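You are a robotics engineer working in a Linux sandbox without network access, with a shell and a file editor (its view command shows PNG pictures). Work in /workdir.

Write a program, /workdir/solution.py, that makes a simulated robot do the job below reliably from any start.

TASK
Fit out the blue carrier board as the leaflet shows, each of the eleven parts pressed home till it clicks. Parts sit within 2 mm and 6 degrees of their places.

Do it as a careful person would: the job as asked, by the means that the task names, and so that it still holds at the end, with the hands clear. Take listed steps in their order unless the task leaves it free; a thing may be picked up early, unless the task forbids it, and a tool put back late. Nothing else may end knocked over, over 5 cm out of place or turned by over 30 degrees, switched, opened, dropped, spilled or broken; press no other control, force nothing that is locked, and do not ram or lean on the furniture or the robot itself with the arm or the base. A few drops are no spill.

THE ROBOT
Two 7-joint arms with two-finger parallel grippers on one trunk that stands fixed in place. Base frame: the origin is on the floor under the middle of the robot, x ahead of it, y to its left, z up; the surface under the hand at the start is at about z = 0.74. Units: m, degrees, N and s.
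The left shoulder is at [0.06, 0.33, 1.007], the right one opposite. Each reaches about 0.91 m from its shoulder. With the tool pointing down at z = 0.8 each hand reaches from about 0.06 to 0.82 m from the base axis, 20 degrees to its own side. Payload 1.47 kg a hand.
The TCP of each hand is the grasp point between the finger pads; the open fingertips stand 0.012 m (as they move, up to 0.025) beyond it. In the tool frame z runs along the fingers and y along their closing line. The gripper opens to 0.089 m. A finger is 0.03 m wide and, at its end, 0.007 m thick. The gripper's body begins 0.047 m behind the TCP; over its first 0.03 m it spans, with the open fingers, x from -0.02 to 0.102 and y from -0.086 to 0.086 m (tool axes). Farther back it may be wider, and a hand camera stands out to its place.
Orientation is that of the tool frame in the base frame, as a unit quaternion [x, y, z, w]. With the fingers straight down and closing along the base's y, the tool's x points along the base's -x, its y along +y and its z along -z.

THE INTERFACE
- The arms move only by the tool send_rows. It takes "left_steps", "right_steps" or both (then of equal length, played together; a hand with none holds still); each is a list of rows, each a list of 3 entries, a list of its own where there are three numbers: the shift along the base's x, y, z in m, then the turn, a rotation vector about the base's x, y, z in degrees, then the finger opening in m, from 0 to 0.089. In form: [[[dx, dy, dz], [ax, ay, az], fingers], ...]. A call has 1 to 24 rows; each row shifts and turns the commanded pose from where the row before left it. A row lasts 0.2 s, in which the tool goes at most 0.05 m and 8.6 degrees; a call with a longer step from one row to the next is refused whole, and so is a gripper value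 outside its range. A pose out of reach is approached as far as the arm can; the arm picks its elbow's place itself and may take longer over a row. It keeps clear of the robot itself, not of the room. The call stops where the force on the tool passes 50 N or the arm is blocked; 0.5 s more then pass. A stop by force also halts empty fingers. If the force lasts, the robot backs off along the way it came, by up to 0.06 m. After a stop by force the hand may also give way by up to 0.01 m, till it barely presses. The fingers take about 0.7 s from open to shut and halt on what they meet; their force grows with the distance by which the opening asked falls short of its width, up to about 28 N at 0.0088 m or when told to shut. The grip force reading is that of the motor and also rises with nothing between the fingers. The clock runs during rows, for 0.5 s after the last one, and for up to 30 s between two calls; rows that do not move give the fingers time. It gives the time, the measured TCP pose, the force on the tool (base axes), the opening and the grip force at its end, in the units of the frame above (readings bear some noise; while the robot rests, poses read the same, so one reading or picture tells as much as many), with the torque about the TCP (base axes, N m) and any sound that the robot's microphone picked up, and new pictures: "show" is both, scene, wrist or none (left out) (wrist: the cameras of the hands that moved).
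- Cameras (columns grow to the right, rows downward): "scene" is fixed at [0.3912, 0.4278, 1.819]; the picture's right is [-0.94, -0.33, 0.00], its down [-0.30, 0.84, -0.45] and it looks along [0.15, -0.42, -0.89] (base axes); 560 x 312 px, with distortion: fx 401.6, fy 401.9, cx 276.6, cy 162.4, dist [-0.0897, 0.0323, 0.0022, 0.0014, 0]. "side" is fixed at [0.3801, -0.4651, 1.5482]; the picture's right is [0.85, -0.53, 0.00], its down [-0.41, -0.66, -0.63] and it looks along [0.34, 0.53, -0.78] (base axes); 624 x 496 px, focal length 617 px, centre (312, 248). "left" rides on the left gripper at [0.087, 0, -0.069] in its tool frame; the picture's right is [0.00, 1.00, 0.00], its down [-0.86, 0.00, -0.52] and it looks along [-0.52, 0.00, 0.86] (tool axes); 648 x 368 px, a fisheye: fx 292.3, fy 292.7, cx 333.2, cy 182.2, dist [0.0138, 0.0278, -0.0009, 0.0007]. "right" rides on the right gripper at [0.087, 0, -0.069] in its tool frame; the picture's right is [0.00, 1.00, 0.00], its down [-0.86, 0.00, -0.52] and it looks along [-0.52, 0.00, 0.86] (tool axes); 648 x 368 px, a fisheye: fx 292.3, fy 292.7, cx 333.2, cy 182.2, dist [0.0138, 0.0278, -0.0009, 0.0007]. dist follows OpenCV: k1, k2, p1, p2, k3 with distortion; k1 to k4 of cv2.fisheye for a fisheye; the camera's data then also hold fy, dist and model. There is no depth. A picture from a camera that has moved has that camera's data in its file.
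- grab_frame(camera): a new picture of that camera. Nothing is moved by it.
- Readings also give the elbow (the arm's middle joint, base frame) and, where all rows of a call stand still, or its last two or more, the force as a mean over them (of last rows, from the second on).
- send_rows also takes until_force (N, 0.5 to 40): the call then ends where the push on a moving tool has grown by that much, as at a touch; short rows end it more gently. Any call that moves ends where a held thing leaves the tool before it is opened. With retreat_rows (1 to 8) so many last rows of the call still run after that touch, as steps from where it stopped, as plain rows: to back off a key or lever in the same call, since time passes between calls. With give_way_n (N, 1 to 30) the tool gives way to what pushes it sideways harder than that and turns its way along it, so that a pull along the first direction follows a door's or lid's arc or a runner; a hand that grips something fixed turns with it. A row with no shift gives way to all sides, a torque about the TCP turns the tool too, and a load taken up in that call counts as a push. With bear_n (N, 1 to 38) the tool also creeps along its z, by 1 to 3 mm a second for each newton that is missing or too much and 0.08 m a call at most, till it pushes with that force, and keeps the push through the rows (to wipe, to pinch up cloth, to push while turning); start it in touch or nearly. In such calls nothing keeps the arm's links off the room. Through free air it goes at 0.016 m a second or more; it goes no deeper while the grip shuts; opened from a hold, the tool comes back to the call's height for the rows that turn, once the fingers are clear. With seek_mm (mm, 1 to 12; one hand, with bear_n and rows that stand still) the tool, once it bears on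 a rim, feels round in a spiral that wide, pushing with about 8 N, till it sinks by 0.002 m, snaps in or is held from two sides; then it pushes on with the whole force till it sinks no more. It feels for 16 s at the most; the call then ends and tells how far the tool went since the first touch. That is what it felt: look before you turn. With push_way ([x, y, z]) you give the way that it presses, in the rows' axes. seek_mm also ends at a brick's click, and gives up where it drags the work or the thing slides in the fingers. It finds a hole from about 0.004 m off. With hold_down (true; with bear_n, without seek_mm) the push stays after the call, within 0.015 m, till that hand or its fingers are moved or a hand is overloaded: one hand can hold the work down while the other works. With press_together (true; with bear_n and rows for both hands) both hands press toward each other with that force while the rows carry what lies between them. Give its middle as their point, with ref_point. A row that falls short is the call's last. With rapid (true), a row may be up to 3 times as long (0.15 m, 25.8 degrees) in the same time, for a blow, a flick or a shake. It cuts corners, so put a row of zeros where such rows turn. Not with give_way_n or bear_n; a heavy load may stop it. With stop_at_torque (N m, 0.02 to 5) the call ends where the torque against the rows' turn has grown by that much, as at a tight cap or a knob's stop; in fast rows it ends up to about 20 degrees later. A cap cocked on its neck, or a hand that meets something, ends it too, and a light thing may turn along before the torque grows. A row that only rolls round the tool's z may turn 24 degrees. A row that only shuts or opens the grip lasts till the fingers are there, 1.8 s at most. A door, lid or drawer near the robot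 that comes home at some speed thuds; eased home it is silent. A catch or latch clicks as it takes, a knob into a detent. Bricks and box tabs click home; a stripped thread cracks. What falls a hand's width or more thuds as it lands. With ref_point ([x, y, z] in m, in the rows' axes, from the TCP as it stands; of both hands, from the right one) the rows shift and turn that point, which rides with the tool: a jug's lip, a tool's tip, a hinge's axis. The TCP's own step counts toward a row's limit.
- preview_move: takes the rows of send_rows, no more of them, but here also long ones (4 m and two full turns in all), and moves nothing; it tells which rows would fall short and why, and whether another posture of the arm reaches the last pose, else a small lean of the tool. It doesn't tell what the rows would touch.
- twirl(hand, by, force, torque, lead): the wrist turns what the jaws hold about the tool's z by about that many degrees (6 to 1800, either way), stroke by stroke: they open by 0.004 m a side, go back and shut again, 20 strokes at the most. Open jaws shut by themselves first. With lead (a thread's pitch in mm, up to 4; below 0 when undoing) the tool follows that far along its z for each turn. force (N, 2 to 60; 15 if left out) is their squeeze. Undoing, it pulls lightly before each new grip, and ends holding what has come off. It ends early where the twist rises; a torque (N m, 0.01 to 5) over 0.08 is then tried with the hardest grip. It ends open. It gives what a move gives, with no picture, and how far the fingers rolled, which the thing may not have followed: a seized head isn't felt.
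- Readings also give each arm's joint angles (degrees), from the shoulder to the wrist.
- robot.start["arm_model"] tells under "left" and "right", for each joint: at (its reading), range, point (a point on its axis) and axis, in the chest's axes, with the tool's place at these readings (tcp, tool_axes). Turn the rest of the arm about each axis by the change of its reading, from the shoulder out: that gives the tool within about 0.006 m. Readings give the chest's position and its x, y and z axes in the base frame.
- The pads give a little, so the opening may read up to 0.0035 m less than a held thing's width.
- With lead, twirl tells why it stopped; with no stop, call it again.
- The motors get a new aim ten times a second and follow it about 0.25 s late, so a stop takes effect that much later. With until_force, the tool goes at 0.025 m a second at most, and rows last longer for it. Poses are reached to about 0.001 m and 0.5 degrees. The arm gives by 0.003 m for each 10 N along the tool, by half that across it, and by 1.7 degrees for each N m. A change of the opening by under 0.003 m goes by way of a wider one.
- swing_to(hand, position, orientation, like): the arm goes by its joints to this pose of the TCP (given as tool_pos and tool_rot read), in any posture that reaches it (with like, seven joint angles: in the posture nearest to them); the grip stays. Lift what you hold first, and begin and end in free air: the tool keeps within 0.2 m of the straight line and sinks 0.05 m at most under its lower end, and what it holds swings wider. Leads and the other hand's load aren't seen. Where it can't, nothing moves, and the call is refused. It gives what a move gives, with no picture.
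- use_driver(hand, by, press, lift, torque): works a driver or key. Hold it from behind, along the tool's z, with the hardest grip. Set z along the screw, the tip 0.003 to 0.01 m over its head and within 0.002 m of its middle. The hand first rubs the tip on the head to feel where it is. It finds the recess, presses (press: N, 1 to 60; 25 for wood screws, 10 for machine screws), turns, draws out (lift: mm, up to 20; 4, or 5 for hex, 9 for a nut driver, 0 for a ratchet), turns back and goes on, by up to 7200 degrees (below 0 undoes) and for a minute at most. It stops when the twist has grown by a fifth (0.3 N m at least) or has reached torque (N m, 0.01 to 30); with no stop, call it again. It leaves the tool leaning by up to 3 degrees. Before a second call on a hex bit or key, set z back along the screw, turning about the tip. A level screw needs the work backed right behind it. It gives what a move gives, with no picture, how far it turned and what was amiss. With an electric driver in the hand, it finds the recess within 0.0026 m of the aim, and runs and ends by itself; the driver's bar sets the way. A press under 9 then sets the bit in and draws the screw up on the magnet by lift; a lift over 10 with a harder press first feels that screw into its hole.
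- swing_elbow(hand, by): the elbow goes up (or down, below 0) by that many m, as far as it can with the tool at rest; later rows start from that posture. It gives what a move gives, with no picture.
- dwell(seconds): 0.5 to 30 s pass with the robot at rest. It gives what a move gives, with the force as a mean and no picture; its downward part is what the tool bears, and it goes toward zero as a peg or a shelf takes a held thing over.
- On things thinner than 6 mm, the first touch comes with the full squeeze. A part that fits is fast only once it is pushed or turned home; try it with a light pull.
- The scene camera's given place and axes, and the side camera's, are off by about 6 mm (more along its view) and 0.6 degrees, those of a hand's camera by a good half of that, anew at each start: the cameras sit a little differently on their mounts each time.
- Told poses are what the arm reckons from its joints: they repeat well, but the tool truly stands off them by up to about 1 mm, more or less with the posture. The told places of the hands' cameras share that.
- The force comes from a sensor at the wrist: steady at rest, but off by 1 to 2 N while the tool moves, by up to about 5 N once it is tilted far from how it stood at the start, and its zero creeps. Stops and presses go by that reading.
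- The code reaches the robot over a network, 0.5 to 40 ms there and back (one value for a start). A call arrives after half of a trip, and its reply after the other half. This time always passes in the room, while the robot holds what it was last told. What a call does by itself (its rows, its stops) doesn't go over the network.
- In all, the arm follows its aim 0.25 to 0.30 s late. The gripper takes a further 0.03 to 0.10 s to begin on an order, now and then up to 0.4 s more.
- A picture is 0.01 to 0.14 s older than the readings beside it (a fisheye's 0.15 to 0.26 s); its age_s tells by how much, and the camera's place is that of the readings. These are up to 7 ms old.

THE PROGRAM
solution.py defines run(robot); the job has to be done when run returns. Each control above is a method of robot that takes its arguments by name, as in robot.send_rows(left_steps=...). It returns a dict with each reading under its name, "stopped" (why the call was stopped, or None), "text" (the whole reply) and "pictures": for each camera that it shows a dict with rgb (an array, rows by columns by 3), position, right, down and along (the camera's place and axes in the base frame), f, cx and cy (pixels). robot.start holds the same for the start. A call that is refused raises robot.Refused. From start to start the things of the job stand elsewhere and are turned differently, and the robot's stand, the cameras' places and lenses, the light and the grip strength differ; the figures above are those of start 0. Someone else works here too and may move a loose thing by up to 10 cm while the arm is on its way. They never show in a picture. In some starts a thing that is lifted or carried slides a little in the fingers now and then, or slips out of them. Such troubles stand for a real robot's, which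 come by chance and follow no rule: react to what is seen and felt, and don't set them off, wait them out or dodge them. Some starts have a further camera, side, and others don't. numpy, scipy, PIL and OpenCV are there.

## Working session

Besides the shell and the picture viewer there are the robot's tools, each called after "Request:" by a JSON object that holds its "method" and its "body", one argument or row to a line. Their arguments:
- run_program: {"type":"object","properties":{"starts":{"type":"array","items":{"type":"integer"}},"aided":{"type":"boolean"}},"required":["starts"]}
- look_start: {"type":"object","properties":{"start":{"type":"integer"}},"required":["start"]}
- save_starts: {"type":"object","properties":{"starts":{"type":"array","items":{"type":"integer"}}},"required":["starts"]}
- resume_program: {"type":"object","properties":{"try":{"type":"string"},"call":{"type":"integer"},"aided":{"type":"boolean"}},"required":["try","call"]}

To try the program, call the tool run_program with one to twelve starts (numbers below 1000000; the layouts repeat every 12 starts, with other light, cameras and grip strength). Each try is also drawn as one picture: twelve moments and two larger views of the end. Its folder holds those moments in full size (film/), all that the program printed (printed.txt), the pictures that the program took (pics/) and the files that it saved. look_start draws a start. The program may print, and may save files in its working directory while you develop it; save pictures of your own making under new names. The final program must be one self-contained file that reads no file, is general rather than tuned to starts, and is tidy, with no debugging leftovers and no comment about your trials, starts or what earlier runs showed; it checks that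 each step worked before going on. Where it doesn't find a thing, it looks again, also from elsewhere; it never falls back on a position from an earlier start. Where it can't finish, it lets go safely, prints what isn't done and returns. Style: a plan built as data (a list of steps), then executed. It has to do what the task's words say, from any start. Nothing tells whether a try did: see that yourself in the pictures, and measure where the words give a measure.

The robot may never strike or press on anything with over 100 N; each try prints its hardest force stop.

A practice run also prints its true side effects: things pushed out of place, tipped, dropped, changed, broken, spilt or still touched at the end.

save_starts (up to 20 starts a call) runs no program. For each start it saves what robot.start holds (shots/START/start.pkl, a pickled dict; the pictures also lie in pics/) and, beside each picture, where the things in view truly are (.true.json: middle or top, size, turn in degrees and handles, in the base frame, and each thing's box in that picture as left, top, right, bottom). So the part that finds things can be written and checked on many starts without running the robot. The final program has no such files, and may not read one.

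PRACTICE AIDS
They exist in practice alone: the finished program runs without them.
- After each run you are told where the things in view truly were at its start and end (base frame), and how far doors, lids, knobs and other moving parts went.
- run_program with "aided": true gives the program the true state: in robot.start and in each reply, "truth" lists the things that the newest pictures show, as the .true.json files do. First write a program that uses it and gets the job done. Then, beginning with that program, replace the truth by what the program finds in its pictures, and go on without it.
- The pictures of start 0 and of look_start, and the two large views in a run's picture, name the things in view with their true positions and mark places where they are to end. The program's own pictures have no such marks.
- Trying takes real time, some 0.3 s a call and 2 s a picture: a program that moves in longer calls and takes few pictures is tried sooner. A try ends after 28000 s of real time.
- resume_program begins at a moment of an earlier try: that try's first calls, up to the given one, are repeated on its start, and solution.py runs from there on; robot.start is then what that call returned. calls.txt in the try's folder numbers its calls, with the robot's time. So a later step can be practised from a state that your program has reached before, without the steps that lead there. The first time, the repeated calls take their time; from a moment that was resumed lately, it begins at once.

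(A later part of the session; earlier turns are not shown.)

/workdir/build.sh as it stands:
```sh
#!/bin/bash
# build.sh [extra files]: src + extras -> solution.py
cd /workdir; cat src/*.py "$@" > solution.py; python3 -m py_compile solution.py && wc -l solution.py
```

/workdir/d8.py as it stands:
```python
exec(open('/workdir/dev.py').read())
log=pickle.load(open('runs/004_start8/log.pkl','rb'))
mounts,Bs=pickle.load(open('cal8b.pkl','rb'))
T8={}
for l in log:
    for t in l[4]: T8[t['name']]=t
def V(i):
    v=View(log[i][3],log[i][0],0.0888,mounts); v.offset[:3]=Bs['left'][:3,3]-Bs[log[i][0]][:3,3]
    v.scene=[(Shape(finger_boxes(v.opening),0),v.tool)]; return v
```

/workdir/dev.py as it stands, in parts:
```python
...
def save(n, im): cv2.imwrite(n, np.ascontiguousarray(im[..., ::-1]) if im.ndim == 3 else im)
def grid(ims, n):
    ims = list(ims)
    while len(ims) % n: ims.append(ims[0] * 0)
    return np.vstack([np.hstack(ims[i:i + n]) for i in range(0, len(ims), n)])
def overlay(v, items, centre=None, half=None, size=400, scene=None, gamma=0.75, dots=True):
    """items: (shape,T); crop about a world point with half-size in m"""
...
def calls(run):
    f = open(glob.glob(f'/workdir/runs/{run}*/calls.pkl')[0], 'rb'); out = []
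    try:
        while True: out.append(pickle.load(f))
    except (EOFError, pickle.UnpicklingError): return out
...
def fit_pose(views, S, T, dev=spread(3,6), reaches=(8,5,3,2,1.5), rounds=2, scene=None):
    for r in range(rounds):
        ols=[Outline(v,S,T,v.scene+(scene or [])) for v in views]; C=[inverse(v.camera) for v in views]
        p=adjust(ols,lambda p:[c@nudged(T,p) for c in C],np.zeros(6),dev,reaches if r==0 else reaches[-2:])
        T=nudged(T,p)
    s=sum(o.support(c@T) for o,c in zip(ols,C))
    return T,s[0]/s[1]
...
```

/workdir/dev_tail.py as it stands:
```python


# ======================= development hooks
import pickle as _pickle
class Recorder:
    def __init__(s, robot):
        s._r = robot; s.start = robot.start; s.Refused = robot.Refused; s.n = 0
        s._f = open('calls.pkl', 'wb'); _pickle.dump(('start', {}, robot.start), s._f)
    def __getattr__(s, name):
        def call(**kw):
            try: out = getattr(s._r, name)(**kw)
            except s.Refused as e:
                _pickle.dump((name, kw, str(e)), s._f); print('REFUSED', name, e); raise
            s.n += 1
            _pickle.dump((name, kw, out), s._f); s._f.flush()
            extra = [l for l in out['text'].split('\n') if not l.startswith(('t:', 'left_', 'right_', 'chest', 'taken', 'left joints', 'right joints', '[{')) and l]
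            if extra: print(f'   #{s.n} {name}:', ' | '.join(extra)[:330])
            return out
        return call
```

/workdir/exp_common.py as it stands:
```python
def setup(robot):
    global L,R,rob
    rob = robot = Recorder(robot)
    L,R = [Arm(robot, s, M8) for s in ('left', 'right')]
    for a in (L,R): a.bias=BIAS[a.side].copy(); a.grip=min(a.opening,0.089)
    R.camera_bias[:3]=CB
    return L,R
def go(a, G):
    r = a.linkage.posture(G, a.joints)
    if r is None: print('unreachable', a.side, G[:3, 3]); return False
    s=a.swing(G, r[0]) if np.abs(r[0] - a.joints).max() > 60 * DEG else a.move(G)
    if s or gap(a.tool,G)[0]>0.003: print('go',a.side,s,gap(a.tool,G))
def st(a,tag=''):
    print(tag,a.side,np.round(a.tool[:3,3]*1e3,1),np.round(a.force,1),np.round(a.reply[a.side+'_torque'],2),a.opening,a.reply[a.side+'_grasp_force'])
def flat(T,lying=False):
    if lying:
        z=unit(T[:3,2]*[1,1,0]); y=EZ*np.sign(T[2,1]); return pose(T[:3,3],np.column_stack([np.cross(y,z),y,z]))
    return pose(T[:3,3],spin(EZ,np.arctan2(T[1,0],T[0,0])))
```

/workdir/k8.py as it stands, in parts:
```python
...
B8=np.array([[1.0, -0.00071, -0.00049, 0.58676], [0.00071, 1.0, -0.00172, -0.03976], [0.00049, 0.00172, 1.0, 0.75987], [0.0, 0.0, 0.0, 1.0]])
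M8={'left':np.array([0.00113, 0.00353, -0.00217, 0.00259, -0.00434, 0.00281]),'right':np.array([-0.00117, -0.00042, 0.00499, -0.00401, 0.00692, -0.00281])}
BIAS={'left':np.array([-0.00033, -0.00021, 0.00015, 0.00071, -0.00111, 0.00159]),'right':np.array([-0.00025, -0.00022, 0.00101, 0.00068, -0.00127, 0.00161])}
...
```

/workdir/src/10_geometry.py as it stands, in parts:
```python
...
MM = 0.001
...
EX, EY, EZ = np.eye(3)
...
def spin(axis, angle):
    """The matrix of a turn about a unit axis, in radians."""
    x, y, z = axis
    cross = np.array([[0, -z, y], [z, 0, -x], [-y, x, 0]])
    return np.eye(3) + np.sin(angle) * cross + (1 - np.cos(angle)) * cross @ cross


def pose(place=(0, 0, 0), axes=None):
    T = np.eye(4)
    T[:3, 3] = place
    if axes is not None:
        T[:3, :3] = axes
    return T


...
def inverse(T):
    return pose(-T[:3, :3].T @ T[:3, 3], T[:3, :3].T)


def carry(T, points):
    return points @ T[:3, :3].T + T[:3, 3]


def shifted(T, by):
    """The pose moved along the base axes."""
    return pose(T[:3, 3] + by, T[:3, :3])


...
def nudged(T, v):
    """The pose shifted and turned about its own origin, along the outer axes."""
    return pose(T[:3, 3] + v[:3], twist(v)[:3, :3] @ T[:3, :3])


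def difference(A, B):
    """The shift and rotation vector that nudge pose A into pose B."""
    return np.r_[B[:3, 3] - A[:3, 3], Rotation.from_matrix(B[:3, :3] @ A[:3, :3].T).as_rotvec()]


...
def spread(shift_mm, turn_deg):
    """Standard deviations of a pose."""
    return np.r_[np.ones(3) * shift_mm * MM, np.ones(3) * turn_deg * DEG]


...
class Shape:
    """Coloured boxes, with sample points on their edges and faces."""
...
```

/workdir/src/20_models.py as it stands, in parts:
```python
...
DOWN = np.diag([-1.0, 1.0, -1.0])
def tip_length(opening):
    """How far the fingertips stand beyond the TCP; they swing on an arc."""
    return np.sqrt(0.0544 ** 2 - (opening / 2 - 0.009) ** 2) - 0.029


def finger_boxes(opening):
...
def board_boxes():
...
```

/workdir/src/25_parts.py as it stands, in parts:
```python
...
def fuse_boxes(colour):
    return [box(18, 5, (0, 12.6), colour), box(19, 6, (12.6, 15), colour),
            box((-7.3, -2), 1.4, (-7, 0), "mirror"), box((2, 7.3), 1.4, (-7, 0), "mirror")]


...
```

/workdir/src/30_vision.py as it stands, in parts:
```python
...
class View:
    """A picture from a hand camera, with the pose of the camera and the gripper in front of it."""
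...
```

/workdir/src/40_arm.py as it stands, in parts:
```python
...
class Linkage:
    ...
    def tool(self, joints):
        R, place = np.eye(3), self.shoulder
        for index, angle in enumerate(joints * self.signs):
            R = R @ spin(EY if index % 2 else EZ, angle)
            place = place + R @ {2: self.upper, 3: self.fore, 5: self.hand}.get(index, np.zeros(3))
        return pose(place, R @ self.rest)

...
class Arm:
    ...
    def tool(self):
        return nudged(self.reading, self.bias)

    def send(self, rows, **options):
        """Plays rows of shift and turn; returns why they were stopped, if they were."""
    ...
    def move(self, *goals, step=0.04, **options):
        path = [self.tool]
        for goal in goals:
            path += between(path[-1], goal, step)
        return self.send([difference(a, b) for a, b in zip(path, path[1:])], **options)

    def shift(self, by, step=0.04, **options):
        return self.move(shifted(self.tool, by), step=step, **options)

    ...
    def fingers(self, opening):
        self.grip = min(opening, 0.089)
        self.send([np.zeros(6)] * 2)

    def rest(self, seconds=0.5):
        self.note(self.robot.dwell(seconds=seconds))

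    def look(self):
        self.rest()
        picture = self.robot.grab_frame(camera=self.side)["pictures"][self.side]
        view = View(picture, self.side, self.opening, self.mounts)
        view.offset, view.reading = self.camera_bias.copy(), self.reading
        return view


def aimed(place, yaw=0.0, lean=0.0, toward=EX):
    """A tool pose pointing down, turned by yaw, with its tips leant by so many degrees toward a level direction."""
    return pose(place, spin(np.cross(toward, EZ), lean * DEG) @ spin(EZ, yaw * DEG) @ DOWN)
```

View /workdir/v/a.png

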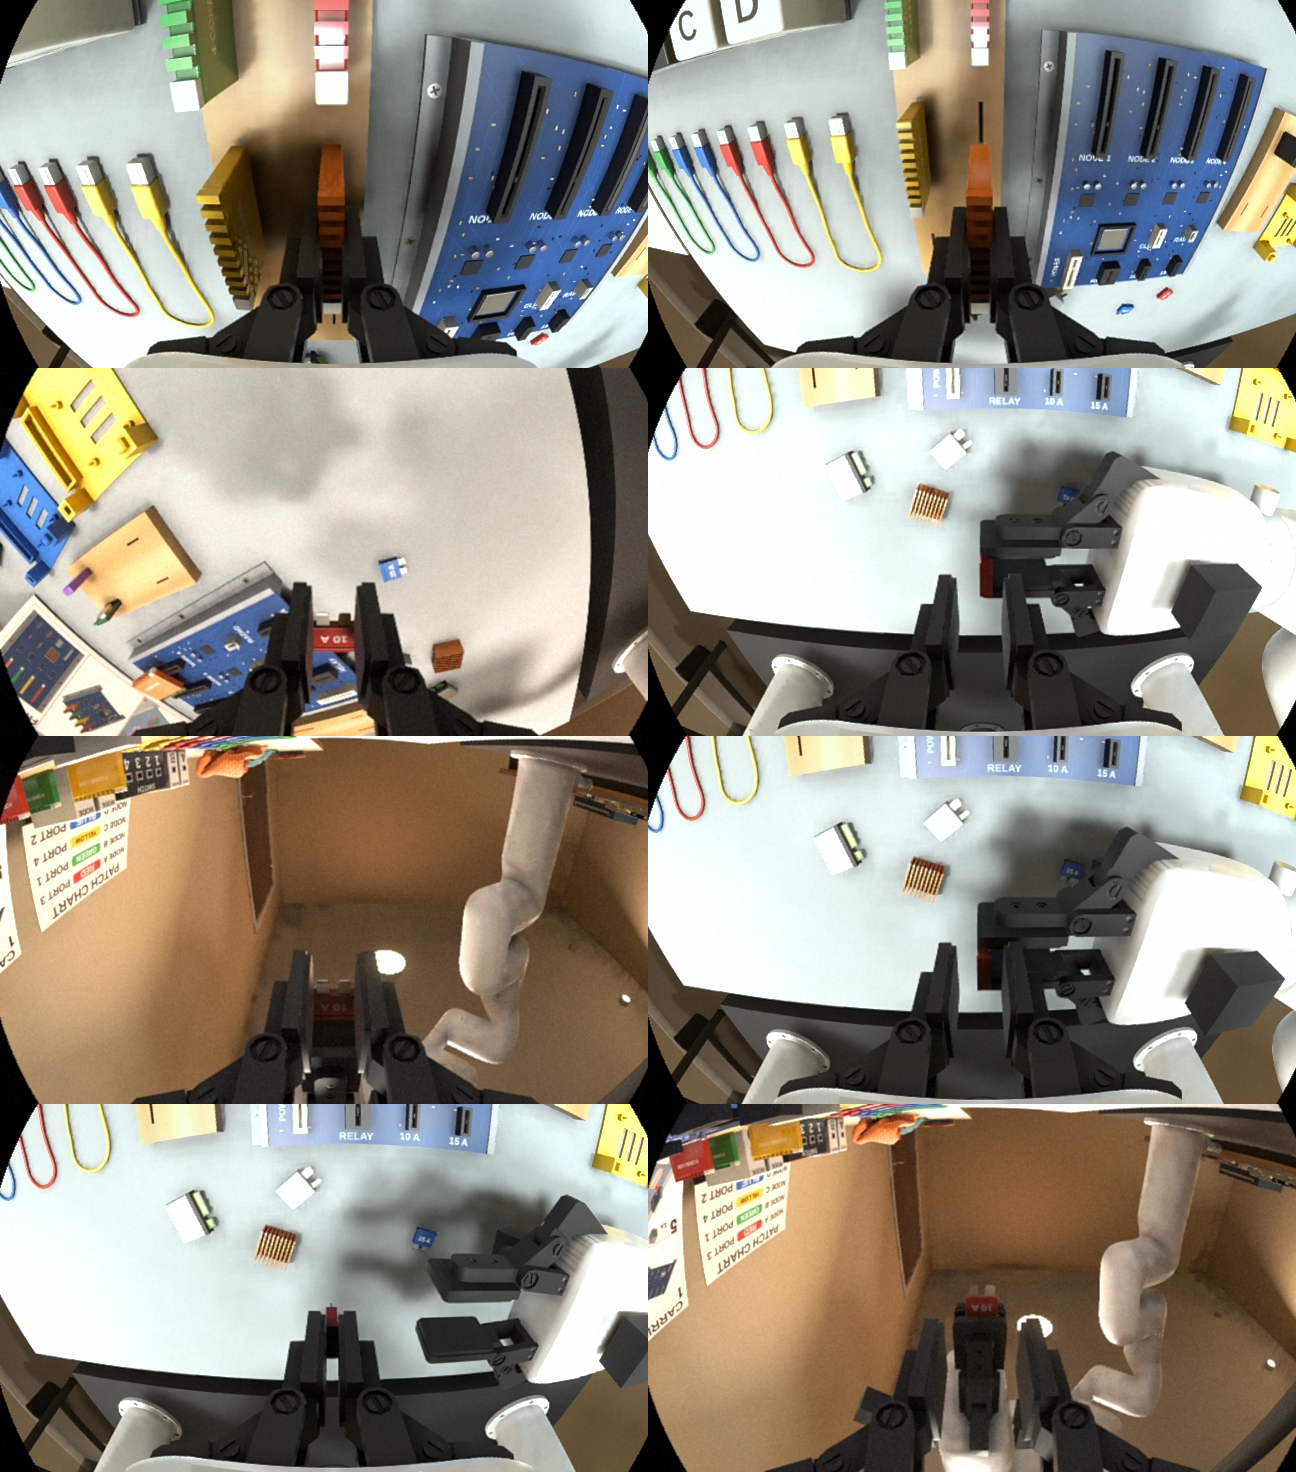

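```bash
cd /workdir; tail -3 runs/008_start8/calls.txt; cat > exp2.py <<'E'
def run(robot):
    L,R=setup(robot); L.grip=0; R.grip=0.03
    go(R, aimed((0.33, -0.30, 0.95), -90))
    G=pose((0,0,0.009+tip_length(0.006)),spin(EZ,np.pi)@DOWN)
    S=B8@pose((-0.092,-0.02,0.0102))@G
    L.move(shifted(S,0.06*EZ)); L.move(shifted(S,0.012*EZ)); L.look()
    for d in [(0,y) for y in (-3,-2,-1,0,1,2,3)]+[(x,0) for x in (-3,-2,-1,1,2,3)]:
        o=np.r_[d,0]*MM
        L.move(shifted(S,o+0.025*EZ)); L.move(shifted(S,o+0.010*EZ),step=0.01); L.rest(); p0=L.tool[:3,3]-S[:3,3]
        s=L.send([np.r_[0,0,-0.002,0,0,0]]*7,until_force=4)
        print(d,np.round(p0*1e3,1),np.round((L.tool[:3,3]-S[:3,3])*1e3,1),np.round(L.force,1),bool(s))
        L.shift(0.012*EZ,step=0.004); st(L,'   up')
    L.look()
E
sed -i "s/'left joints', 'right joints', '\[{'))/'left joints', 'right joints', '[{', 'stopped in row'))/" dev_tail.py; ./build.sh dev_tail.py k8.py exp_common.py exp2.py
```

```text
84 85.4 s grab_frame
85 86.4 s dwell
86 86.4 s grab_frame
613 solution.py
```

Request:
{"method": "resume_program", "body": {
  "try": "008_start8",
  "call": 86
}}

```text
start 8: the program ran to its end; ended at 164 s after 72 calls; force stops 0; side effects: cb fuse0 is still touched; picture: runs/009_start8/film.png
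truly, at the start (base frame, m): red node module middle [0.717, 0.103, 0.77], turned -90.0 degrees; yellow node module middle [0.622, 0.145, 0.77], turned -90.0 degrees; green node module middle [0.717, 0.145, 0.77], turned -90.0 degrees; orange node module middle [0.622, 0.103, 0.77], turned -90.0 degrees; clock card middle [0.637, -0.192, 0.765], turned -98.0 degrees; purple radio stick middle [0.631, -0.233, 0.767], turned -98.0 degrees; power module middle [0.416, 0.126, 0.746], turned -17.0 degrees; grey relay middle [0.437, 0.025, 0.748], turned 132.0 degrees; red fuse middle [0.411, -0.141, 0.743], turned 59.0 degrees; blue fuse middle [0.387, -0.084, 0.743], turned -14.0 degrees; copper chip cooler middle [0.383, 0.049, 0.749], turned -21.0 degrees; yellow deck middle [0.527, -0.33, 0.757], turned -93.0 degrees; card holder middle [0.594, -0.207, 0.747], turned -98.0 degrees; yellow patch lead middle [0.53, 0.233, 0.743]; red patch lead middle [0.529, 0.317, 0.743]; yellow patch plug middle [0.621, 0.254, 0.746], turned -90.0 degrees
truly, at the end (base frame, m): red node module middle [0.717, 0.103, 0.77], turned -90.0 degrees; yellow node module middle [0.622, 0.145, 0.77], turned -90.0 degrees; green node module middle [0.717, 0.145, 0.77], turned -90.0 degrees; orange node module middle [0.682, -0.087, 0.773], turned -90.0 degrees; clock card middle [0.637, -0.192, 0.765], turned -98.0 degrees; purple radio stick middle [0.631, -0.233, 0.767], turned -98.0 degrees; power module middle [0.416, 0.126, 0.746], turned -17.0 degrees; grey relay middle [0.437, 0.025, 0.748], turned 132.0 degrees; red fuse middle [0.498, -0.06, 0.793], turned 90.0 degrees; blue fuse middle [0.387, -0.084, 0.743], turned -14.0 degrees; copper chip cooler middle [0.383, 0.049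, 0.749], turned -21.0 degrees; card holder middle [0.594, -0.207, 0.747], turned -98.0 degrees; module holder middle [0.624, 0.124, 0.747], turned -90.0 degrees; yellow deck middle [0.527, -0.33, 0.757], turned -93.0 degrees; yellow patch lead middle [0.53, 0.233, 0.743]; yellow patch plug middle [0.621, 0.211, 0.746], turned -90.0 degrees
(0, -3) [ 0.1 -2.9 10.5] [ 0.3 -3.1  9.7] [0.  0.  0.3] True
   up left [494.2 -62.4 825.2] [ 0.   0.  -0.3] [0. 0. 0.] 0.0059 27.7
(0, -2) [-0.1 -2.2  9.8] [ 0.5 -2.   8.2] [ 0.5 -0.3 -0.1] True
   up left [494.8 -61.9 824.8] [ 0.   0.1 -0.1] [-0.02 -0.01  0.  ] 0.0064 26.8
(0, -1) [-0.2 -1.   9.8] [ 0.  -1.1  7.7] [ 1.4 -0.4 -0.1] True
   up left [494.9 -61.  825.2] [0.  0.1 0. ] [-0.01 -0.01  0.  ] 0.0064 27.4
(0, 0) [ 0.7  0.3 10.3] [1.3 0.2 8.2] [ 0.7 -0.3  0. ] True
   up left [495.5 -59.6 824.6] [ 0.1  0.2 -0.5] [-0.04  0.02  0.  ] 0.0059 27.0
(0, 1) [ 0.1  0.7 10.1] [0.8 0.6 8. ] [ 0.5 -0.7 -0.1] True
   up left [495.3 -59.2 824.8] [ 0.1  0.1 -0.1] [-0.02  0.01  0.  ] 0.0059 27.2
(0, 2) [ 0.4  1.8 10.5] [0.8 1.7 7.9] [ 0.9 -1.   0. ] True
   up left [494.8 -57.4 824.2] [-0.1  0.  -0.5] [-0.01 -0.02  0.  ] 0.0064 27.1
(0, 3) [ 0.1  3.  10.5] [0.6 2.5 7.6] [ 1.2 -0.8 -0.2] True
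   up left [494.8 -57.1 824.4] [ 0.2  0.  -0.1] [-0.01  0.03  0.  ] 0.0064 27.2
(-3, 0) [-3.5 -0.1 10.1] [-2.9 -0.4  8.8] [0.  0.1 0.9] True
   up left [491.8 -60.  824.8] [ 0.1  0.  -0.4] [-0.01  0.01  0.01] 0.0064 27.2
(-2, 0) [-1.7  0.2  9.6] [-1.3  0.2  8.4] [1.  0.4 0.5] True
   up left [492.3 -59.7 824.2] [ 0.  -0.1 -0.4] [0.02 0.01 0.01] 0.0064 27.6
(-1, 0) [-1.5  0.6  9.6] [-0.3  0.4  7.4] [ 0.4 -0.4 -0.2] True
   up left [493.2 -59.5 823.4] [-0.2 -0.2 -0.4] [ 0.03 -0.02  0.  ] 0.0059 27.9
(1, 0) [1.  0.9 9.8] [1.4 0.6 7.5] [ 0.4 -0.2 -0.2] True
   up left [495.8 -59.4 824.8] [ 0.2 -0.1 -0.4] [0.02 0.03 0.  ] 0.0059 27.3
(2, 0) [ 1.4  0.6 10. ] [2.  0.7 7.9] [0.1 0.1 0. ] True
   up left [495.9 -59.3 823.8] [-0.3  0.5 -0.6] [-0.08 -0.03 -0.01] 0.0059 27.6
(3, 0) [4.  0.3 9.6] [ 4.4 -0.2  8.6] [ 0.  -0.1  0.7] True
   up left [498.5 -60.  824.6] [-0.1  0.3 -0.3] [-0.05  0.    0.  ] 0.0059 27.9
```

```bash
cd /workdir && cat > /tmp/a.py <<'E'
exec(open('/workdir/dev.py').read())
C = calls('009_start8')
ims=[c[2]['pictures'][c[1]['camera']]['rgb'] for c in C if c[0]=='grab_frame']
save('v/a.png', grid([cv2.resize(i[130:290,250:410],None,fx=4,fy=4,interpolation=cv2.INTER_CUBIC) for i in ims],2))
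print([c[2]['text'] for c in C if c[0]=='send_rows' and c[2]['stopped']][3])
E
python3 /tmp/a.py; head -8 runs/009_start8/calls.txt; sed -n 86,96p runs/009_start8/calls.txt
```

```text
t: 113.6
left_tool_pos: [0.4964, -0.0595, 0.8121]
left_tool_rot: [1.0, 0.001, 0.0, -0.001]
left_wrist_force: [0.7, -0.3, 0.0]
left_torque: [0.0, -0.01, -0.01]
left_grip_width: 0.0059
left_grasp_force: 27.4
left_joint angles: [-97.5, -45.4, 128.9, 96.7, 40.6, 58.3, 17.3]
left_elbow: [0.1309, 0.106, 1.1888]
right_tool_pos: [0.3303, -0.2996, 0.9487]
right_tool_rot: [0.708, 0.706, -0.002, -0.002]
right_wrist_force: [0.2, -0.2, 0.1]
right_torque: [0.03, 0.04, 0.01]
right_grip_width: 0.0305
right_grasp_force: 0.0
right_joint angles: [7.0, -39.7, -0.6, 153.9, -0.4, 66.0, -83.0]
right_elbow: [-0.085, -0.3491, 1.2661]
left joints allow a turn about the tool's z of: [210.0, -170.0]
chest position: [0.0, 0.0, 1.007]
chest axes: [[1.0, 0.0, 0.0], [0.0, 1.0, 0.0], [0.0, 0.0, 1.0]]
stopped in row 4 (left hand): the force on the tool changed by as much as was asked; the commanded pose now lies on the row's line, as far along as the tool got
1 2.4 s swing_to
2 6.4 s swing_to
3 7.3 s send_rows
4 9.1 s send_rows
5 9.8 s send_rows
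6 11.2 s send_rows
7 12.2 s dwell
8 12.2 s grab_frame
86 86.4 s grab_frame
87 89.1 s swing_to
88 91.2 s send_rows
89 93.0 s send_rows
90 94.0 s dwell
91 94.0 s grab_frame
92 94.8 s send_rows
93 95.7 s send_rows
94 96.7 s dwell
95 97.7 s send_rows
96 99.0 s send_rows
```

View /workdir/v/a.png

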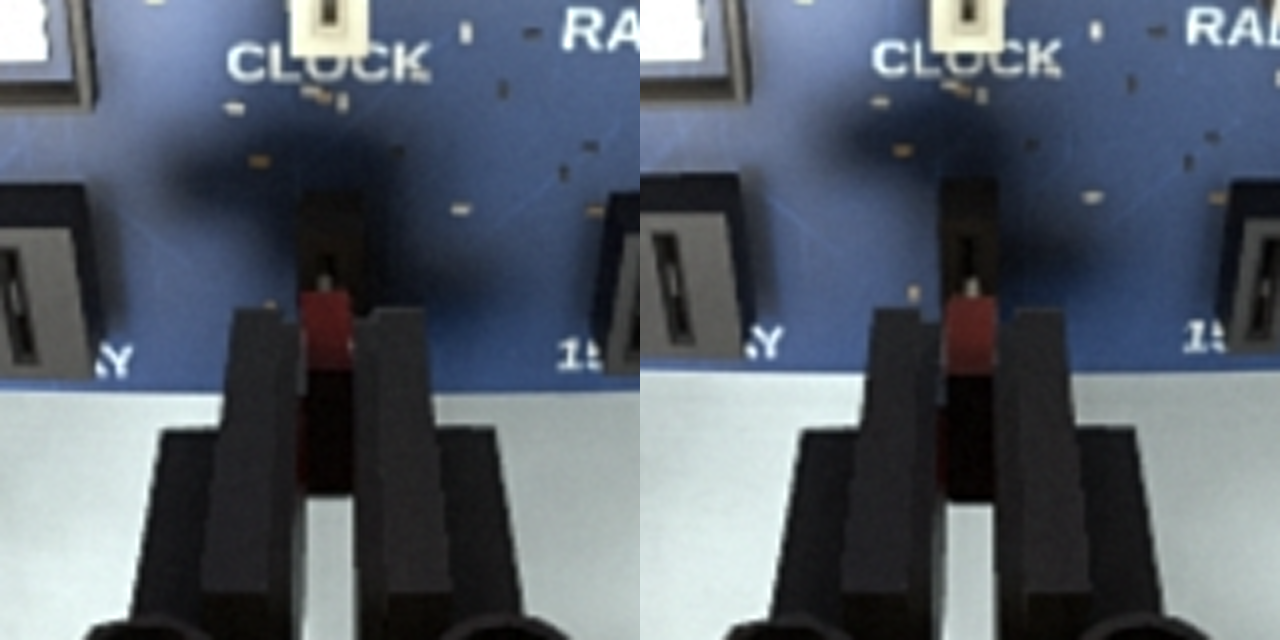

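```bash
cd /workdir && cat > exp2.py <<'E'
def run(robot):
    L,R=setup(robot); L.grip=0; R.grip=0.03
    G=pose((0,0,0.009+tip_length(0.006)),spin(EZ,np.pi)@DOWN)
    S=B8@pose((-0.092,-0.02,0.0102))@G
    for d in [(0,y) for y in (-3,-2,-1,0,1,2,3)]+[(x,0) for x in (-4,-3,-2,2,3)]:
        o=np.r_[d,0]*MM
        L.move(shifted(S,o+0.020*EZ)); L.move(shifted(S,o+0.011*EZ),step=0.01); p0=L.tool[:3,3]-S[:3,3]; t=L.reply['t']
        s=L.send([np.zeros(6)]*6,bear_n=5)
        print(d,np.round(p0*1e3,1),np.round((L.tool[:3,3]-S[:3,3])*1e3,1),np.round(L.force,1),s,round(L.reply['t']-t,1))
        L.shift(0.012*EZ,step=0.004)
    L.move(shifted(S,0.020*EZ)); L.move(shifted(S,0.011*EZ),step=0.01)
    for f in (3,5,7,9,12,15,18,22,26,30):
        s=L.send([np.zeros(6)]*5,bear_n=f,hold_down=True)
        print(f,np.round((L.tool[:3,3]-S[:3,3])*1e3,1),np.round(L.force,1),s)
    L.look()
E
./build.sh dev_tail.py k8.py exp_common.py exp2.py
```

```text
615 solution.py
```

Request:
{"method": "resume_program", "body": {
  "try": "009_start8",
  "call": 91
}}

```text
start 8: the program ran to its end; ended at 167 s after 62 calls; force stops 0; side effects: cb fuse0 is still touched; picture: runs/010_start8/film.png
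truly, at the start (base frame, m): red node module middle [0.717, 0.103, 0.77], turned -90.0 degrees; yellow node module middle [0.622, 0.145, 0.77], turned -90.0 degrees; green node module middle [0.717, 0.145, 0.77], turned -90.0 degrees; orange node module middle [0.622, 0.103, 0.77], turned -90.0 degrees; clock card middle [0.637, -0.192, 0.765], turned -98.0 degrees; purple radio stick middle [0.631, -0.233, 0.767], turned -98.0 degrees; power module middle [0.416, 0.126, 0.746], turned -17.0 degrees; grey relay middle [0.437, 0.025, 0.748], turned 132.0 degrees; red fuse middle [0.411, -0.141, 0.743], turned 59.0 degrees; blue fuse middle [0.387, -0.084, 0.743], turned -14.0 degrees; copper chip cooler middle [0.383, 0.049, 0.749], turned -21.0 degrees; yellow deck middle [0.527, -0.33, 0.757], turned -93.0 degrees; card holder middle [0.594, -0.207, 0.747], turned -98.0 degrees; yellow patch lead middle [0.53, 0.233, 0.743]; red patch lead middle [0.529, 0.317, 0.743]; yellow patch plug middle [0.621, 0.254, 0.746], turned -90.0 degrees
truly, at the end (base frame, m): red node module middle [0.717, 0.103, 0.77], turned -90.0 degrees; yellow node module middle [0.622, 0.145, 0.77], turned -90.0 degrees; green node module middle [0.717, 0.145, 0.77], turned -90.0 degrees; orange node module middle [0.682, -0.087, 0.773], turned -90.0 degrees; clock card middle [0.637, -0.192, 0.765], turned -98.0 degrees; purple radio stick middle [0.631, -0.233, 0.767], turned -98.0 degrees; power module middle [0.416, 0.126, 0.746], turned -17.0 degrees; grey relay middle [0.437, 0.025, 0.748], turned 132.0 degrees; red fuse middle [0.496, -0.06, 0.775], turned 90.0 degrees; blue fuse middle [0.387, -0.084, 0.743], turned -14.0 degrees; copper chip cooler middle [0.383, 0.049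, 0.749], turned -21.0 degrees; card holder middle [0.594, -0.207, 0.747], turned -98.0 degrees; module holder middle [0.624, 0.124, 0.747], turned -90.0 degrees; yellow deck middle [0.527, -0.33, 0.757], turned -93.0 degrees; yellow patch lead middle [0.53, 0.233, 0.743]; yellow patch plug middle [0.621, 0.211, 0.746], turned -90.0 degrees
(0, -3) [ 0.2 -1.9 10.9] [ 0.8 -2.2  8.3] [-0.9  1.7  5.3] None 1.7
(0, -2) [ 0.3 -1.7 11.6] [ 0.3 -0.9  8.1] [-0.4  1.4  5.2] None 1.8
(0, -1) [ 1.  -0.4 10.7] [ 1.  -0.8  8.3] [-0.6  1.2  5. ] None 1.8
(0, 0) [ 0.5  0.4 11.1] [ 1.1 -0.1  8.3] [-1.2  0.7  4.8] None 1.8
(0, 1) [ 0.2  0.7 10.6] [0.6 0.9 8.2] [-1.2  1.   4.4] None 1.7
(0, 2) [ 0.3  1.3 10.5] [0.2 1.1 8.1] [-0.5 -0.5  4.8] None 1.7
(0, 3) [ 0.8  3.  11.3] [1.  2.4 7.8] [-0.7 -0.2  4.8] None 1.8
(-4, 0) [-3.8 -1.  11.4] [-3.3 -1.   8.5] [-0.7  0.   4.8] None 1.8
(-3, 0) [-2.4 -0.  11.2] [-2.2 -0.5  8.7] [ 0.5 -0.1  4.2] None 1.7
(-2, 0) [-1.1  0.5 11.1] [-0.4  0.3  7.4] [-0.4  1.   4.4] None 1.7
(2, 0) [ 1.3 -0.2 11.3] [2.1 0.1 7.7] [-1.9  1.5  5.5] None 1.8
(3, 0) [ 2.9  0.3 11.4] [ 4.  -0.6  8. ] [-0.2  0.2  4.5] None 1.7
3 [0.6 0.3 7.9] [-0.8  0.1  3.3] None
5 [0.6 0.4 7.1] [-1.5  1.1  4.3] None
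7 [0.8 0.4 6.7] [-2.8  1.7  7.3] None
9 [ 1.  -0.1  6.4] [-2.2  2.2  8.8] None
12 [ 1.1 -0.5  5.5] [-2.7  1.7 11.7] None
   #56 send_rows: heard: snap
15 [ 1.1 -0.4  1.9] [-3.1  2.2 13. ] None
18 [ 1.3 -0.7  1.6] [-5.   3.5 17.3] None
22 [ 1.4 -0.9  0.8] [-7.2  4.5 21.8] None
26 [ 2.1 -0.8 -0.3] [-8.3  4.6 25.3] None
30 [ 3.  -0.2 -2.6] [-8.8  6.3 28.3] None
```

```bash
cd /workdir && cat > exp2.py <<'E'
def run(robot):
    L,R=setup(robot); L.grip=0; R.grip=0.03
    G=pose((0,0,0.009+tip_length(0.006)),spin(EZ,np.pi)@DOWN)
    S=B8@pose((-0.092,-0.02,0.0102))@G
    for d in [(0,0),(-1,0),(0,-1),(0,1),(0,-2),(0,2),(-2,0),(2,0),(0,-3),(0,3),(-3,0),(3,0)]:
        o=np.r_[d,0]*MM
        L.move(shifted(S,o+0.030*EZ)); L.move(shifted(S,o+0.011*EZ),step=0.01); p0=L.tool[:3,3]-S[:3,3]; out=[]
        for f in (3,6,10,14,18):
            s=L.send([np.zeros(6)]*5,bear_n=f,hold_down=True); out.append(np.round((L.tool[:3,3]-S[:3,3])*1e3,1).tolist())
            if 'heard' in L.reply['text']: break
        print(d,np.round(p0*1e3,1),out,f,np.round(L.force,1))
        fs=[]
        for k in range(4):
            L.send([np.r_[0,0,0.004,0,0,0]]); fs.append((round((L.tool[2,3]-S[2,3])*1e3,1),float(L.force[2])))
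        print('   pull',np.array(fs).ravel(),L.opening)
        if L.opening<0.003: break
    L.look()
E
./build.sh dev_tail.py k8.py exp_common.py exp2.py
```

```text
617 solution.py
```

Request:
{"method": "resume_program", "body": {
  "try": "009_start8",
  "call": 91
}}

```text
start 8: the program ran to its end; ended at 241 s after 130 calls; force stops 0; side effects: cb fuse0 is still touched; picture: runs/011_start8/film.png
truly, at the start (base frame, m): red node module middle [0.717, 0.103, 0.77], turned -90.0 degrees; yellow node module middle [0.622, 0.145, 0.77], turned -90.0 degrees; green node module middle [0.717, 0.145, 0.77], turned -90.0 degrees; orange node module middle [0.622, 0.103, 0.77], turned -90.0 degrees; clock card middle [0.637, -0.192, 0.765], turned -98.0 degrees; purple radio stick middle [0.631, -0.233, 0.767], turned -98.0 degrees; power module middle [0.416, 0.126, 0.746], turned -17.0 degrees; grey relay middle [0.437, 0.025, 0.748], turned 132.0 degrees; red fuse middle [0.411, -0.141, 0.743], turned 59.0 degrees; blue fuse middle [0.387, -0.084, 0.743], turned -14.0 degrees; copper chip cooler middle [0.383, 0.049, 0.749], turned -21.0 degrees; yellow deck middle [0.527, -0.33, 0.757], turned -93.0 degrees; card holder middle [0.594, -0.207, 0.747], turned -98.0 degrees; yellow patch lead middle [0.53, 0.233, 0.743]; red patch lead middle [0.529, 0.317, 0.743]; yellow patch plug middle [0.621, 0.254, 0.746], turned -90.0 degrees
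truly, at the end (base frame, m): red node module middle [0.717, 0.103, 0.77], turned -90.0 degrees; yellow node module middle [0.622, 0.145, 0.77], turned -90.0 degrees; green node module middle [0.717, 0.145, 0.77], turned -90.0 degrees; orange node module middle [0.682, -0.087, 0.773], turned -90.0 degrees; clock card middle [0.637, -0.192, 0.765], turned -98.0 degrees; purple radio stick middle [0.631, -0.233, 0.767], turned -98.0 degrees; power module middle [0.416, 0.126, 0.746], turned -17.0 degrees; grey relay middle [0.437, 0.025, 0.748], turned 132.0 degrees; red fuse middle [0.496, -0.06, 0.784], turned 90.0 degrees; blue fuse middle [0.387, -0.084, 0.743], turned -14.0 degrees; copper chip cooler middle [0.383, 0.049, 0.749], turned -21.0 degrees; card holder middle [0.594, -0.207, 0.747], turned -98.0 degrees; module holder middle [0.624, 0.124, 0.747], turned -90.0 degrees; yellow deck middle [0.527, -0.33, 0.757], turned -93.0 degrees; yellow patch lead middle [0.53, 0.233, 0.743]; yellow patch plug middle [0.621, 0.211, 0.746], turned -90.0 degrees
 4.2 -2.6 11.4  0.9] 0.0064
   #17 send_rows: heard: snap
(-1, 0) [-0.1  0.3 10.7] [[0.4, 0.3, 9.1], [0.3, 0.4, 7.9], [0.8, -0.4, 6.9], [1.1, -0.9, 5.5], [1.4, -1.1, 2.3]] 18 [-4.9  3.6 17.4]
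   pull [ 2.3 10.9  2.3  5.1  2.4  0.   2.8 -1.8] 0.0059
   #22 send_rows: heard: pop
(0, -1) [ 0.  -1.  11.6] [[0.7, -0.9, 9.0], [1.0, -0.8, 9.0], [1.5, -1.4, 8.8], [2.7, -2.6, 8.6], [3.4, -2.8, 8.6]] 18 [-1.3  0.5 17.7]
   pull [ 8.7 11.7  8.7  6.3  8.6  0.3 12.5 -0.3] 0.0064
   #38 send_rows: heard: snap
(0, 1) [ 0.6  0.7 11.2] [[0.6, 0.4, 8.3], [0.9, 0.2, 7.4], [1.2, 0.3, 6.2], [1.2, -0.1, 2.5]] 14 [-3.4  1.4 10.9]
   #42 send_rows: heard: pop
   pull [ 2.3  3.8  2.4  0.   3.3 -2.8 12.4 -0.3] 0.0064
(0, -2) [ 0.1 -2.1 10.7] [[0.2, -2.3, 8.6], [0.9, -2.3, 8.5], [-0.6, -3.5, 2.1], [1.4, -4.0, 1.3], [1.8, -5.5, 1.0]] 18 [-2.6 -1.4 17.9]
   pull [ 1.3 11.4  1.5  4.9  1.5 -0.1  4.7 -0.7] 0.0059
   #59 send_rows: heard: snap
(0, 2) [ 0.2  2.2 11.4] [[0.1, 1.7, 7.8], [0.3, 1.8, 7.2], [0.9, 1.3, 5.7], [1.0, 0.4, 3.1]] 14 [-0.5 -0.1 10.2]
   #63 send_rows: heard: pop
   pull [ 2.7  1.9  2.8  0.   3.5 -2.2 11.3  0.9] 0.0064
   #69 send_rows: heard: snap
(-2, 0) [-0.6  0.5 11.7] [[-0.4, 0.9, 7.1], [-0.2, 0.8, 7.0], [0.1, 0.2, 5.7], [0.7, -0.1, 2.8]] 14 [-0.4  1.3 10.1]
   #73 send_rows: heard: pop
   pull [ 2.7  3.8  2.7 -0.3  3.1 -2.9 12.3  0.4] 0.0064
   #80 send_rows: heard: snap
(2, 0) [ 2.4 -0.4 11.4] [[2.4, 0.1, 6.9], [2.1, 0.3, 6.5], [2.1, -0.3, 6.4], [1.8, -0.6, 5.9], [1.9, -0.9, 1.2]] 18 [-7.5  2.5 16.7]
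   pull [ 1.2  9.8  1.2  2.2  1.2  0.   2.9 -4.8] 0.0059
   #85 send_rows: heard: pop
(0, -3) [ 0.2 -2.4 11.9] [[0.9, -2.8, 8.0], [1.4, -2.8, 7.8], [0.0, -4.0, 1.3], [2.1, -4.4, 0.8], [1.3, -5.6, -4.6]] 18 [-0.3 -2.4  8.3]
   pull [-4.6  2.8 -3.4 -0.3  0.3  0.2  4.4 -0.5] 0.0059
   #102 send_rows: heard: snap
(0, 3) [ 1.5  3.2 10.5] [[1.7, 3.0, 6.1], [1.9, 3.0, 6.0], [2.5, 2.7, 6.0], [1.9, 1.0, 3.2], [1.8, 0.8, -0.5]] 18 [-4.4  0.5 17. ]
   pull [-0.5 10.9 -0.5  4.9 -0.5  0.1  0.3 -1.4] 0.0059
   #107 send_rows: heard: pop
(-3, 0) [-2.7 -0.4 10.6] [[-2.7, -1.0, 6.4], [-2.1, -0.8, 6.3], [-1.2, -1.4, 5.8], [-0.5, -1.9, 5.8], [0.3, -2.2, 5.7]] 18 [-1.5  0.5 17.4]
   pull [ 5.8 11.5  4.8  3.6  6.   1.2 10.4 -0.4] 0.0059
   #124 send_rows: heard: snap
(3, 0) [ 2.8 -0.1 10.6] [[2.7, -0.2, 5.2], [2.7, -0.2, 5.2], [2.8, -0.2, 4.9], [2.5, -0.2, 4.5], [2.2, -0.3, -0.4]] 18 [-6.3  2.2 12.7]
   #128 send_rows: heard: pop
   pull [-0.4  5.1 -0.4 -0.4 -0.1 -4.3  8.3 -0.5] 0.0059
```

```bash
cd /workdir; cat > /tmp/a.py <<'E'
exec(open('/workdir/dev.py').read()); exec(open('k8.py').read())
C = calls('009_start8')
i=[k for k,c in enumerate(C) if c[0]=='grab_frame'][0]
c=C[i][2]; v=View(c['pictures']['left'],'left',0.0062,M8)
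rd=nudged(pose(c['left_tool_pos'],Rotation.from_quat(c['left_tool_rot']).as_matrix()),BIAS['left'])
print('told tool - biased reading',difference(rd,v.tool)*1e3)
F=Shape(finger_boxes(v.opening),1.5); B=Shape(board_boxes(),3); S=Shape(fuse_boxes('red'),0.7)
G=pose((0,0,0.009+tip_length(0.006)),spin(EZ,np.pi)@DOWN)
T=v.tool@inverse(G)
v.scene=[(F,v.tool),(S,T)]
Bf,s=fit_pose([v],B,B8,spread(2,0.5)); print('board',s,difference(B8,Bf)*1e3)
v.scene=[(S,T),(B,Bf)]
Ff,s=fit_pose([v],F,v.tool,spread(1,0.1)); print('fingers',s,difference(v.tool,Ff)*1e3)
v.scene=[(F,Ff),(B,Bf)]
Tf,s=fit_pose([v],S,T,spread(2,3)); print('fuse',s,difference(T,Tf)*1e3, inverse(Bf)@Tf)
save('v/a.png',grid([overlay(v,[(S,Tf),(B,Bf),(F,Ff)],T[:3,3],0.03,640,[(F,Ff),(B,Bf),(S,Tf)],0.6,d) for d in (0,1)],2))
E
python3 /tmp/a.py
```

```text
Traceback (most recent call last):
  File "/tmp/a.py", line 5, in <module>
    rd=nudged(pose(c['left_tool_pos'],Rotation.from_quat(c['left_tool_rot']).as_matrix()),BIAS['left'])
                   ~^^^^^^^^^^^^^^^^^
KeyError: 'left_tool_pos'
```

View /workdir/v/a.png

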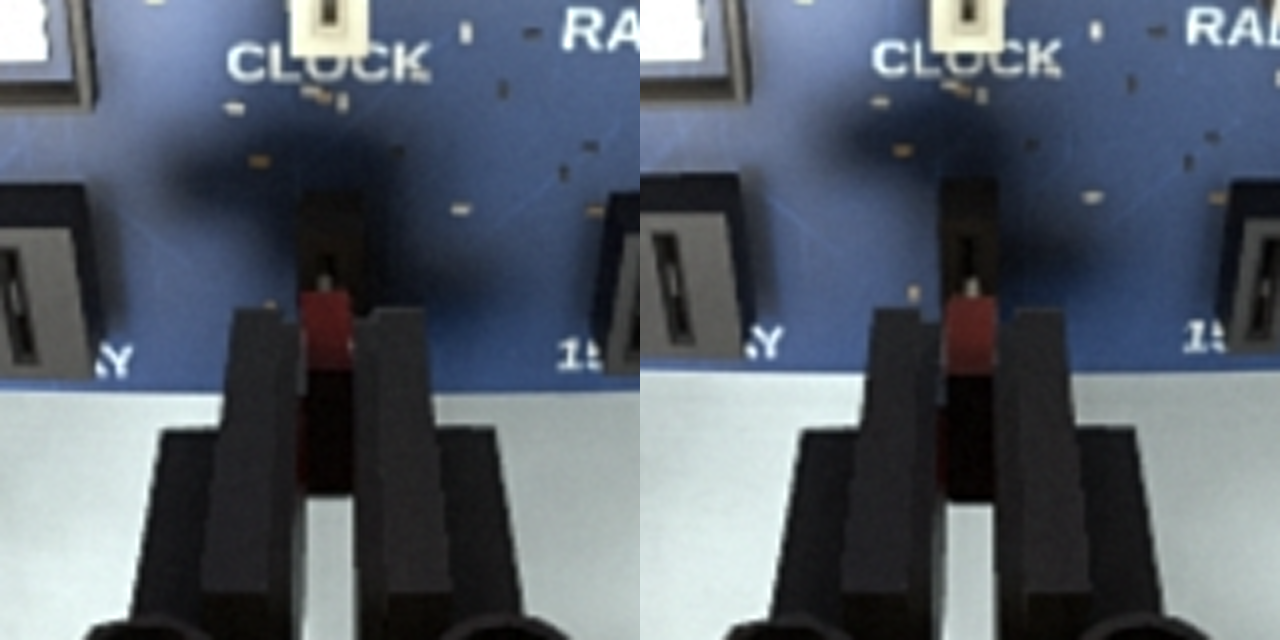

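```bash
cd /workdir && sed -i "s/^rd=nudged/c=C[i-1][2]; rd=nudged/" /tmp/a.py && echo "print('reading-S',(rd[:3,3]-(B8@pose((-0.092,-0.02,0.0102))@G)[:3,3])*1e3)" >> /tmp/a.py && python3 /tmp/a.py
```

```text
told tool - biased reading [-0.1535 -0.2797  0.0861  0.0331 -0.1999  0.035 ]
board 0.6810778524587511 [ 0.1761  0.0819  0.1106  1.8322 -2.317  -0.1676]
fingers 0.3083721900611896 [ 0.6664  0.1689  1.2611  0.1298  0.0924 -0.1843]
fuse 0.6978772492001151 [-0.1134  0.563  -2.8956 11.3985 -9.7839 16.0847] [[ 0.9998 -0.0192 -0.0041 -0.0919]
 [ 0.0192  0.9997 -0.0126 -0.0195]
 [ 0.0044  0.0125  0.9999  0.0186]
 [ 0.      0.      0.      1.    ]]
reading-S [ 0.6175  0.1915 11.0914]
```

View /workdir/v/a.png

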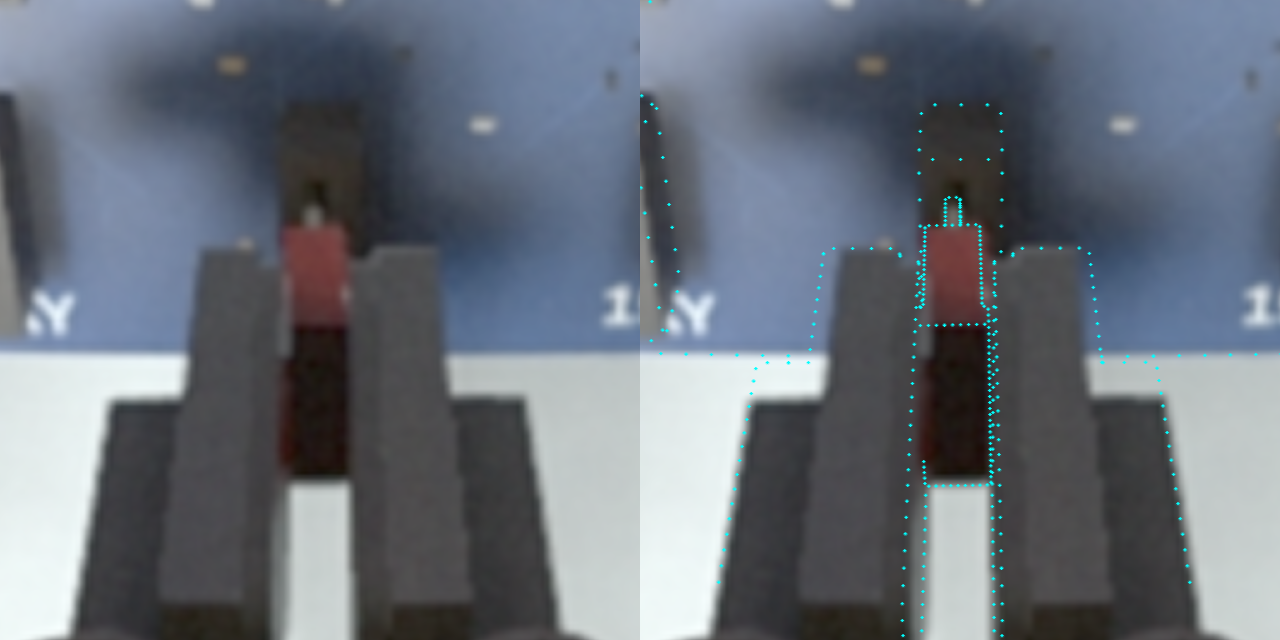

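```bash
cd /workdir && cat >> /tmp/a.py <<'E'
held=inverse(v.tool)@Tf
for run in ('011_start8',):
  prev=None
  for n,kw,c in calls(run)[1:]:
    if n=='send_rows':
        rd=nudged(pose(c['left_tool_pos'],Rotation.from_quat(c['left_tool_rot']).as_matrix()),BIAS['left'])
        P=inverse(Bf@pose((-0.092,-0.02,0.0102)))@rd@held
        tip=carry(P,np.array([0,0,-0.007]))*1e3
        if 'bear_n' in kw:
            if prev is not None: print('\nfrom',np.round(prev,1),end=' ')
            print('|',kw['bear_n'],np.round(tip,1),'S' if 'snap' in c['text'] else '',end=''); prev=None
        else: prev=tip
E
python3 /tmp/a.py | tail -12
```

```text
from [-0.2  1.6  0.7] | 3 [ 0.2  1.5 -0.8] | 6 [ 0.2  1.5 -1.6] | 10 [ 0.6  0.4 -3. ] | 14 [ 1.   0.1 -6.1] S
from [-0.1  0.8  0.9] | 3 [ 0.4  0.8 -0.7] | 6 [ 0.2  0.9 -1.9] | 10 [ 0.7  0.1 -2.9] | 14 [ 1.1 -0.6 -4.3] | 18 [ 1.3 -0.7 -7.5] S
from [-0.4 -0.5  1.8] | 3 [ 0.3 -0.5 -0.8] | 6 [ 0.9 -0.6 -0.8] | 10 [ 1.4 -1.2 -1. ] | 14 [ 2.6 -2.5 -1.2] | 18 [ 3.5 -2.9 -1.2] 
from [0.4 1.3 1.4] | 3 [ 0.5  0.8 -1.5] | 6 [ 0.7  0.6 -2.4] | 10 [ 1.   0.7 -3.6] | 14 [ 0.9  0.4 -7.3] S
from [ 0.1 -1.6  0.9] | 3 [ 0.1 -1.8 -1.2] | 6 [ 0.9 -1.9 -1.3] | 10 [-0.8 -3.2 -7.7] | 14 [ 1.4 -3.9 -8.5] | 18 [ 2.  -5.5 -8.8] 
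from [-0.   2.8  1.6] | 3 [-0.1  2.3 -2. ] | 6 [ 0.2  2.4 -2.6] | 10 [ 0.8  1.7 -4.1] | 14 [ 1.   0.7 -6.7] S
from [-0.9  1.2  1.9] | 3 [-0.5  1.7 -2.7] | 6 [-0.4  1.6 -2.8] | 10 [ 0.   0.8 -4.1] | 14 [ 0.8  0.5 -7. ] S
from [2.1 0.3 1.6] | 3 [ 2.   0.8 -2.9] | 6 [ 1.7  1.  -3.3] | 10 [ 1.6  0.4 -3.4] | 14 [ 1.4 -0.1 -3.9] | 18 [ 1.4 -0.4 -8.6] S
from [ 0.2 -2.1  2.1] | 3 [ 0.8 -2.6 -1.8] | 6 [ 1.5 -2.6 -2. ] | 10 [-0.1 -3.8 -8.5] | 14 [ 2.2 -4.4 -9. ] | 18 [  1.5  -5.7 -14.4] 
from [1.2 3.9 0.7] | 3 [ 1.6  3.6 -3.7] | 6 [ 1.8  3.5 -3.8] | 10 [ 2.4  3.2 -3.8] | 14 [ 1.7  1.2 -6.6] | 18 [  1.6   1.  -10.3] S
from [-3.   0.4  0.8] | 3 [-3.  -0.3 -3.4] | 6 [-2.3 -0.2 -3.5] | 10 [-1.3 -0.9 -4. ] | 14 [-0.5 -1.5 -4. ] | 18 [ 0.6 -2.  -4.1] 
from [2.4 0.3 0.8] | 3 [ 2.3  0.1 -4.6] | 6 [ 2.3  0.2 -4.6] | 10 [ 2.3  0.2 -4.9] | 14 [ 2.   0.2 -5.3] | 18 [  1.6   0.  -10.2] S
```

```bash
cd /workdir && cat > exp2.py <<'E'
def run(robot):
    L,R=setup(robot); L.grip=0; R.grip=0.03
    G=pose((0,0,0.009+tip_length(0.006)),spin(EZ,np.pi)@DOWN)
    S=B8@pose((-0.092,-0.02,0.0102))@G
    for d in [(0,-2),(0,-1.3),(0,-0.6),(0,0),(0,0.7),(0,1.4),(0,2.2),(0,3)]:
        o=np.r_[d,0]*MM
        L.move(shifted(S,o+0.030*EZ)); L.move(shifted(S,o+0.011*EZ),step=0.01); out=[]
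        for f in (2,5):
            s=L.send([np.zeros(6)]*5,bear_n=f,hold_down=True); out.append(np.round((L.tool[:3,3]-S[:3,3])*1e3,1).tolist())
        L.look(); print(d,out,np.round(L.force,1))
    L.move(shifted(S,0.030*EZ)); L.move(shifted(S,0.011*EZ+0.0005*EY),step=0.01); L.send([np.zeros(6)]*8,bear_n=18); L.look(); st(L)
    L.fingers(0.02); L.look()
E
./build.sh dev_tail.py k8.py exp_common.py exp2.py
```

```text
612 solution.py
```

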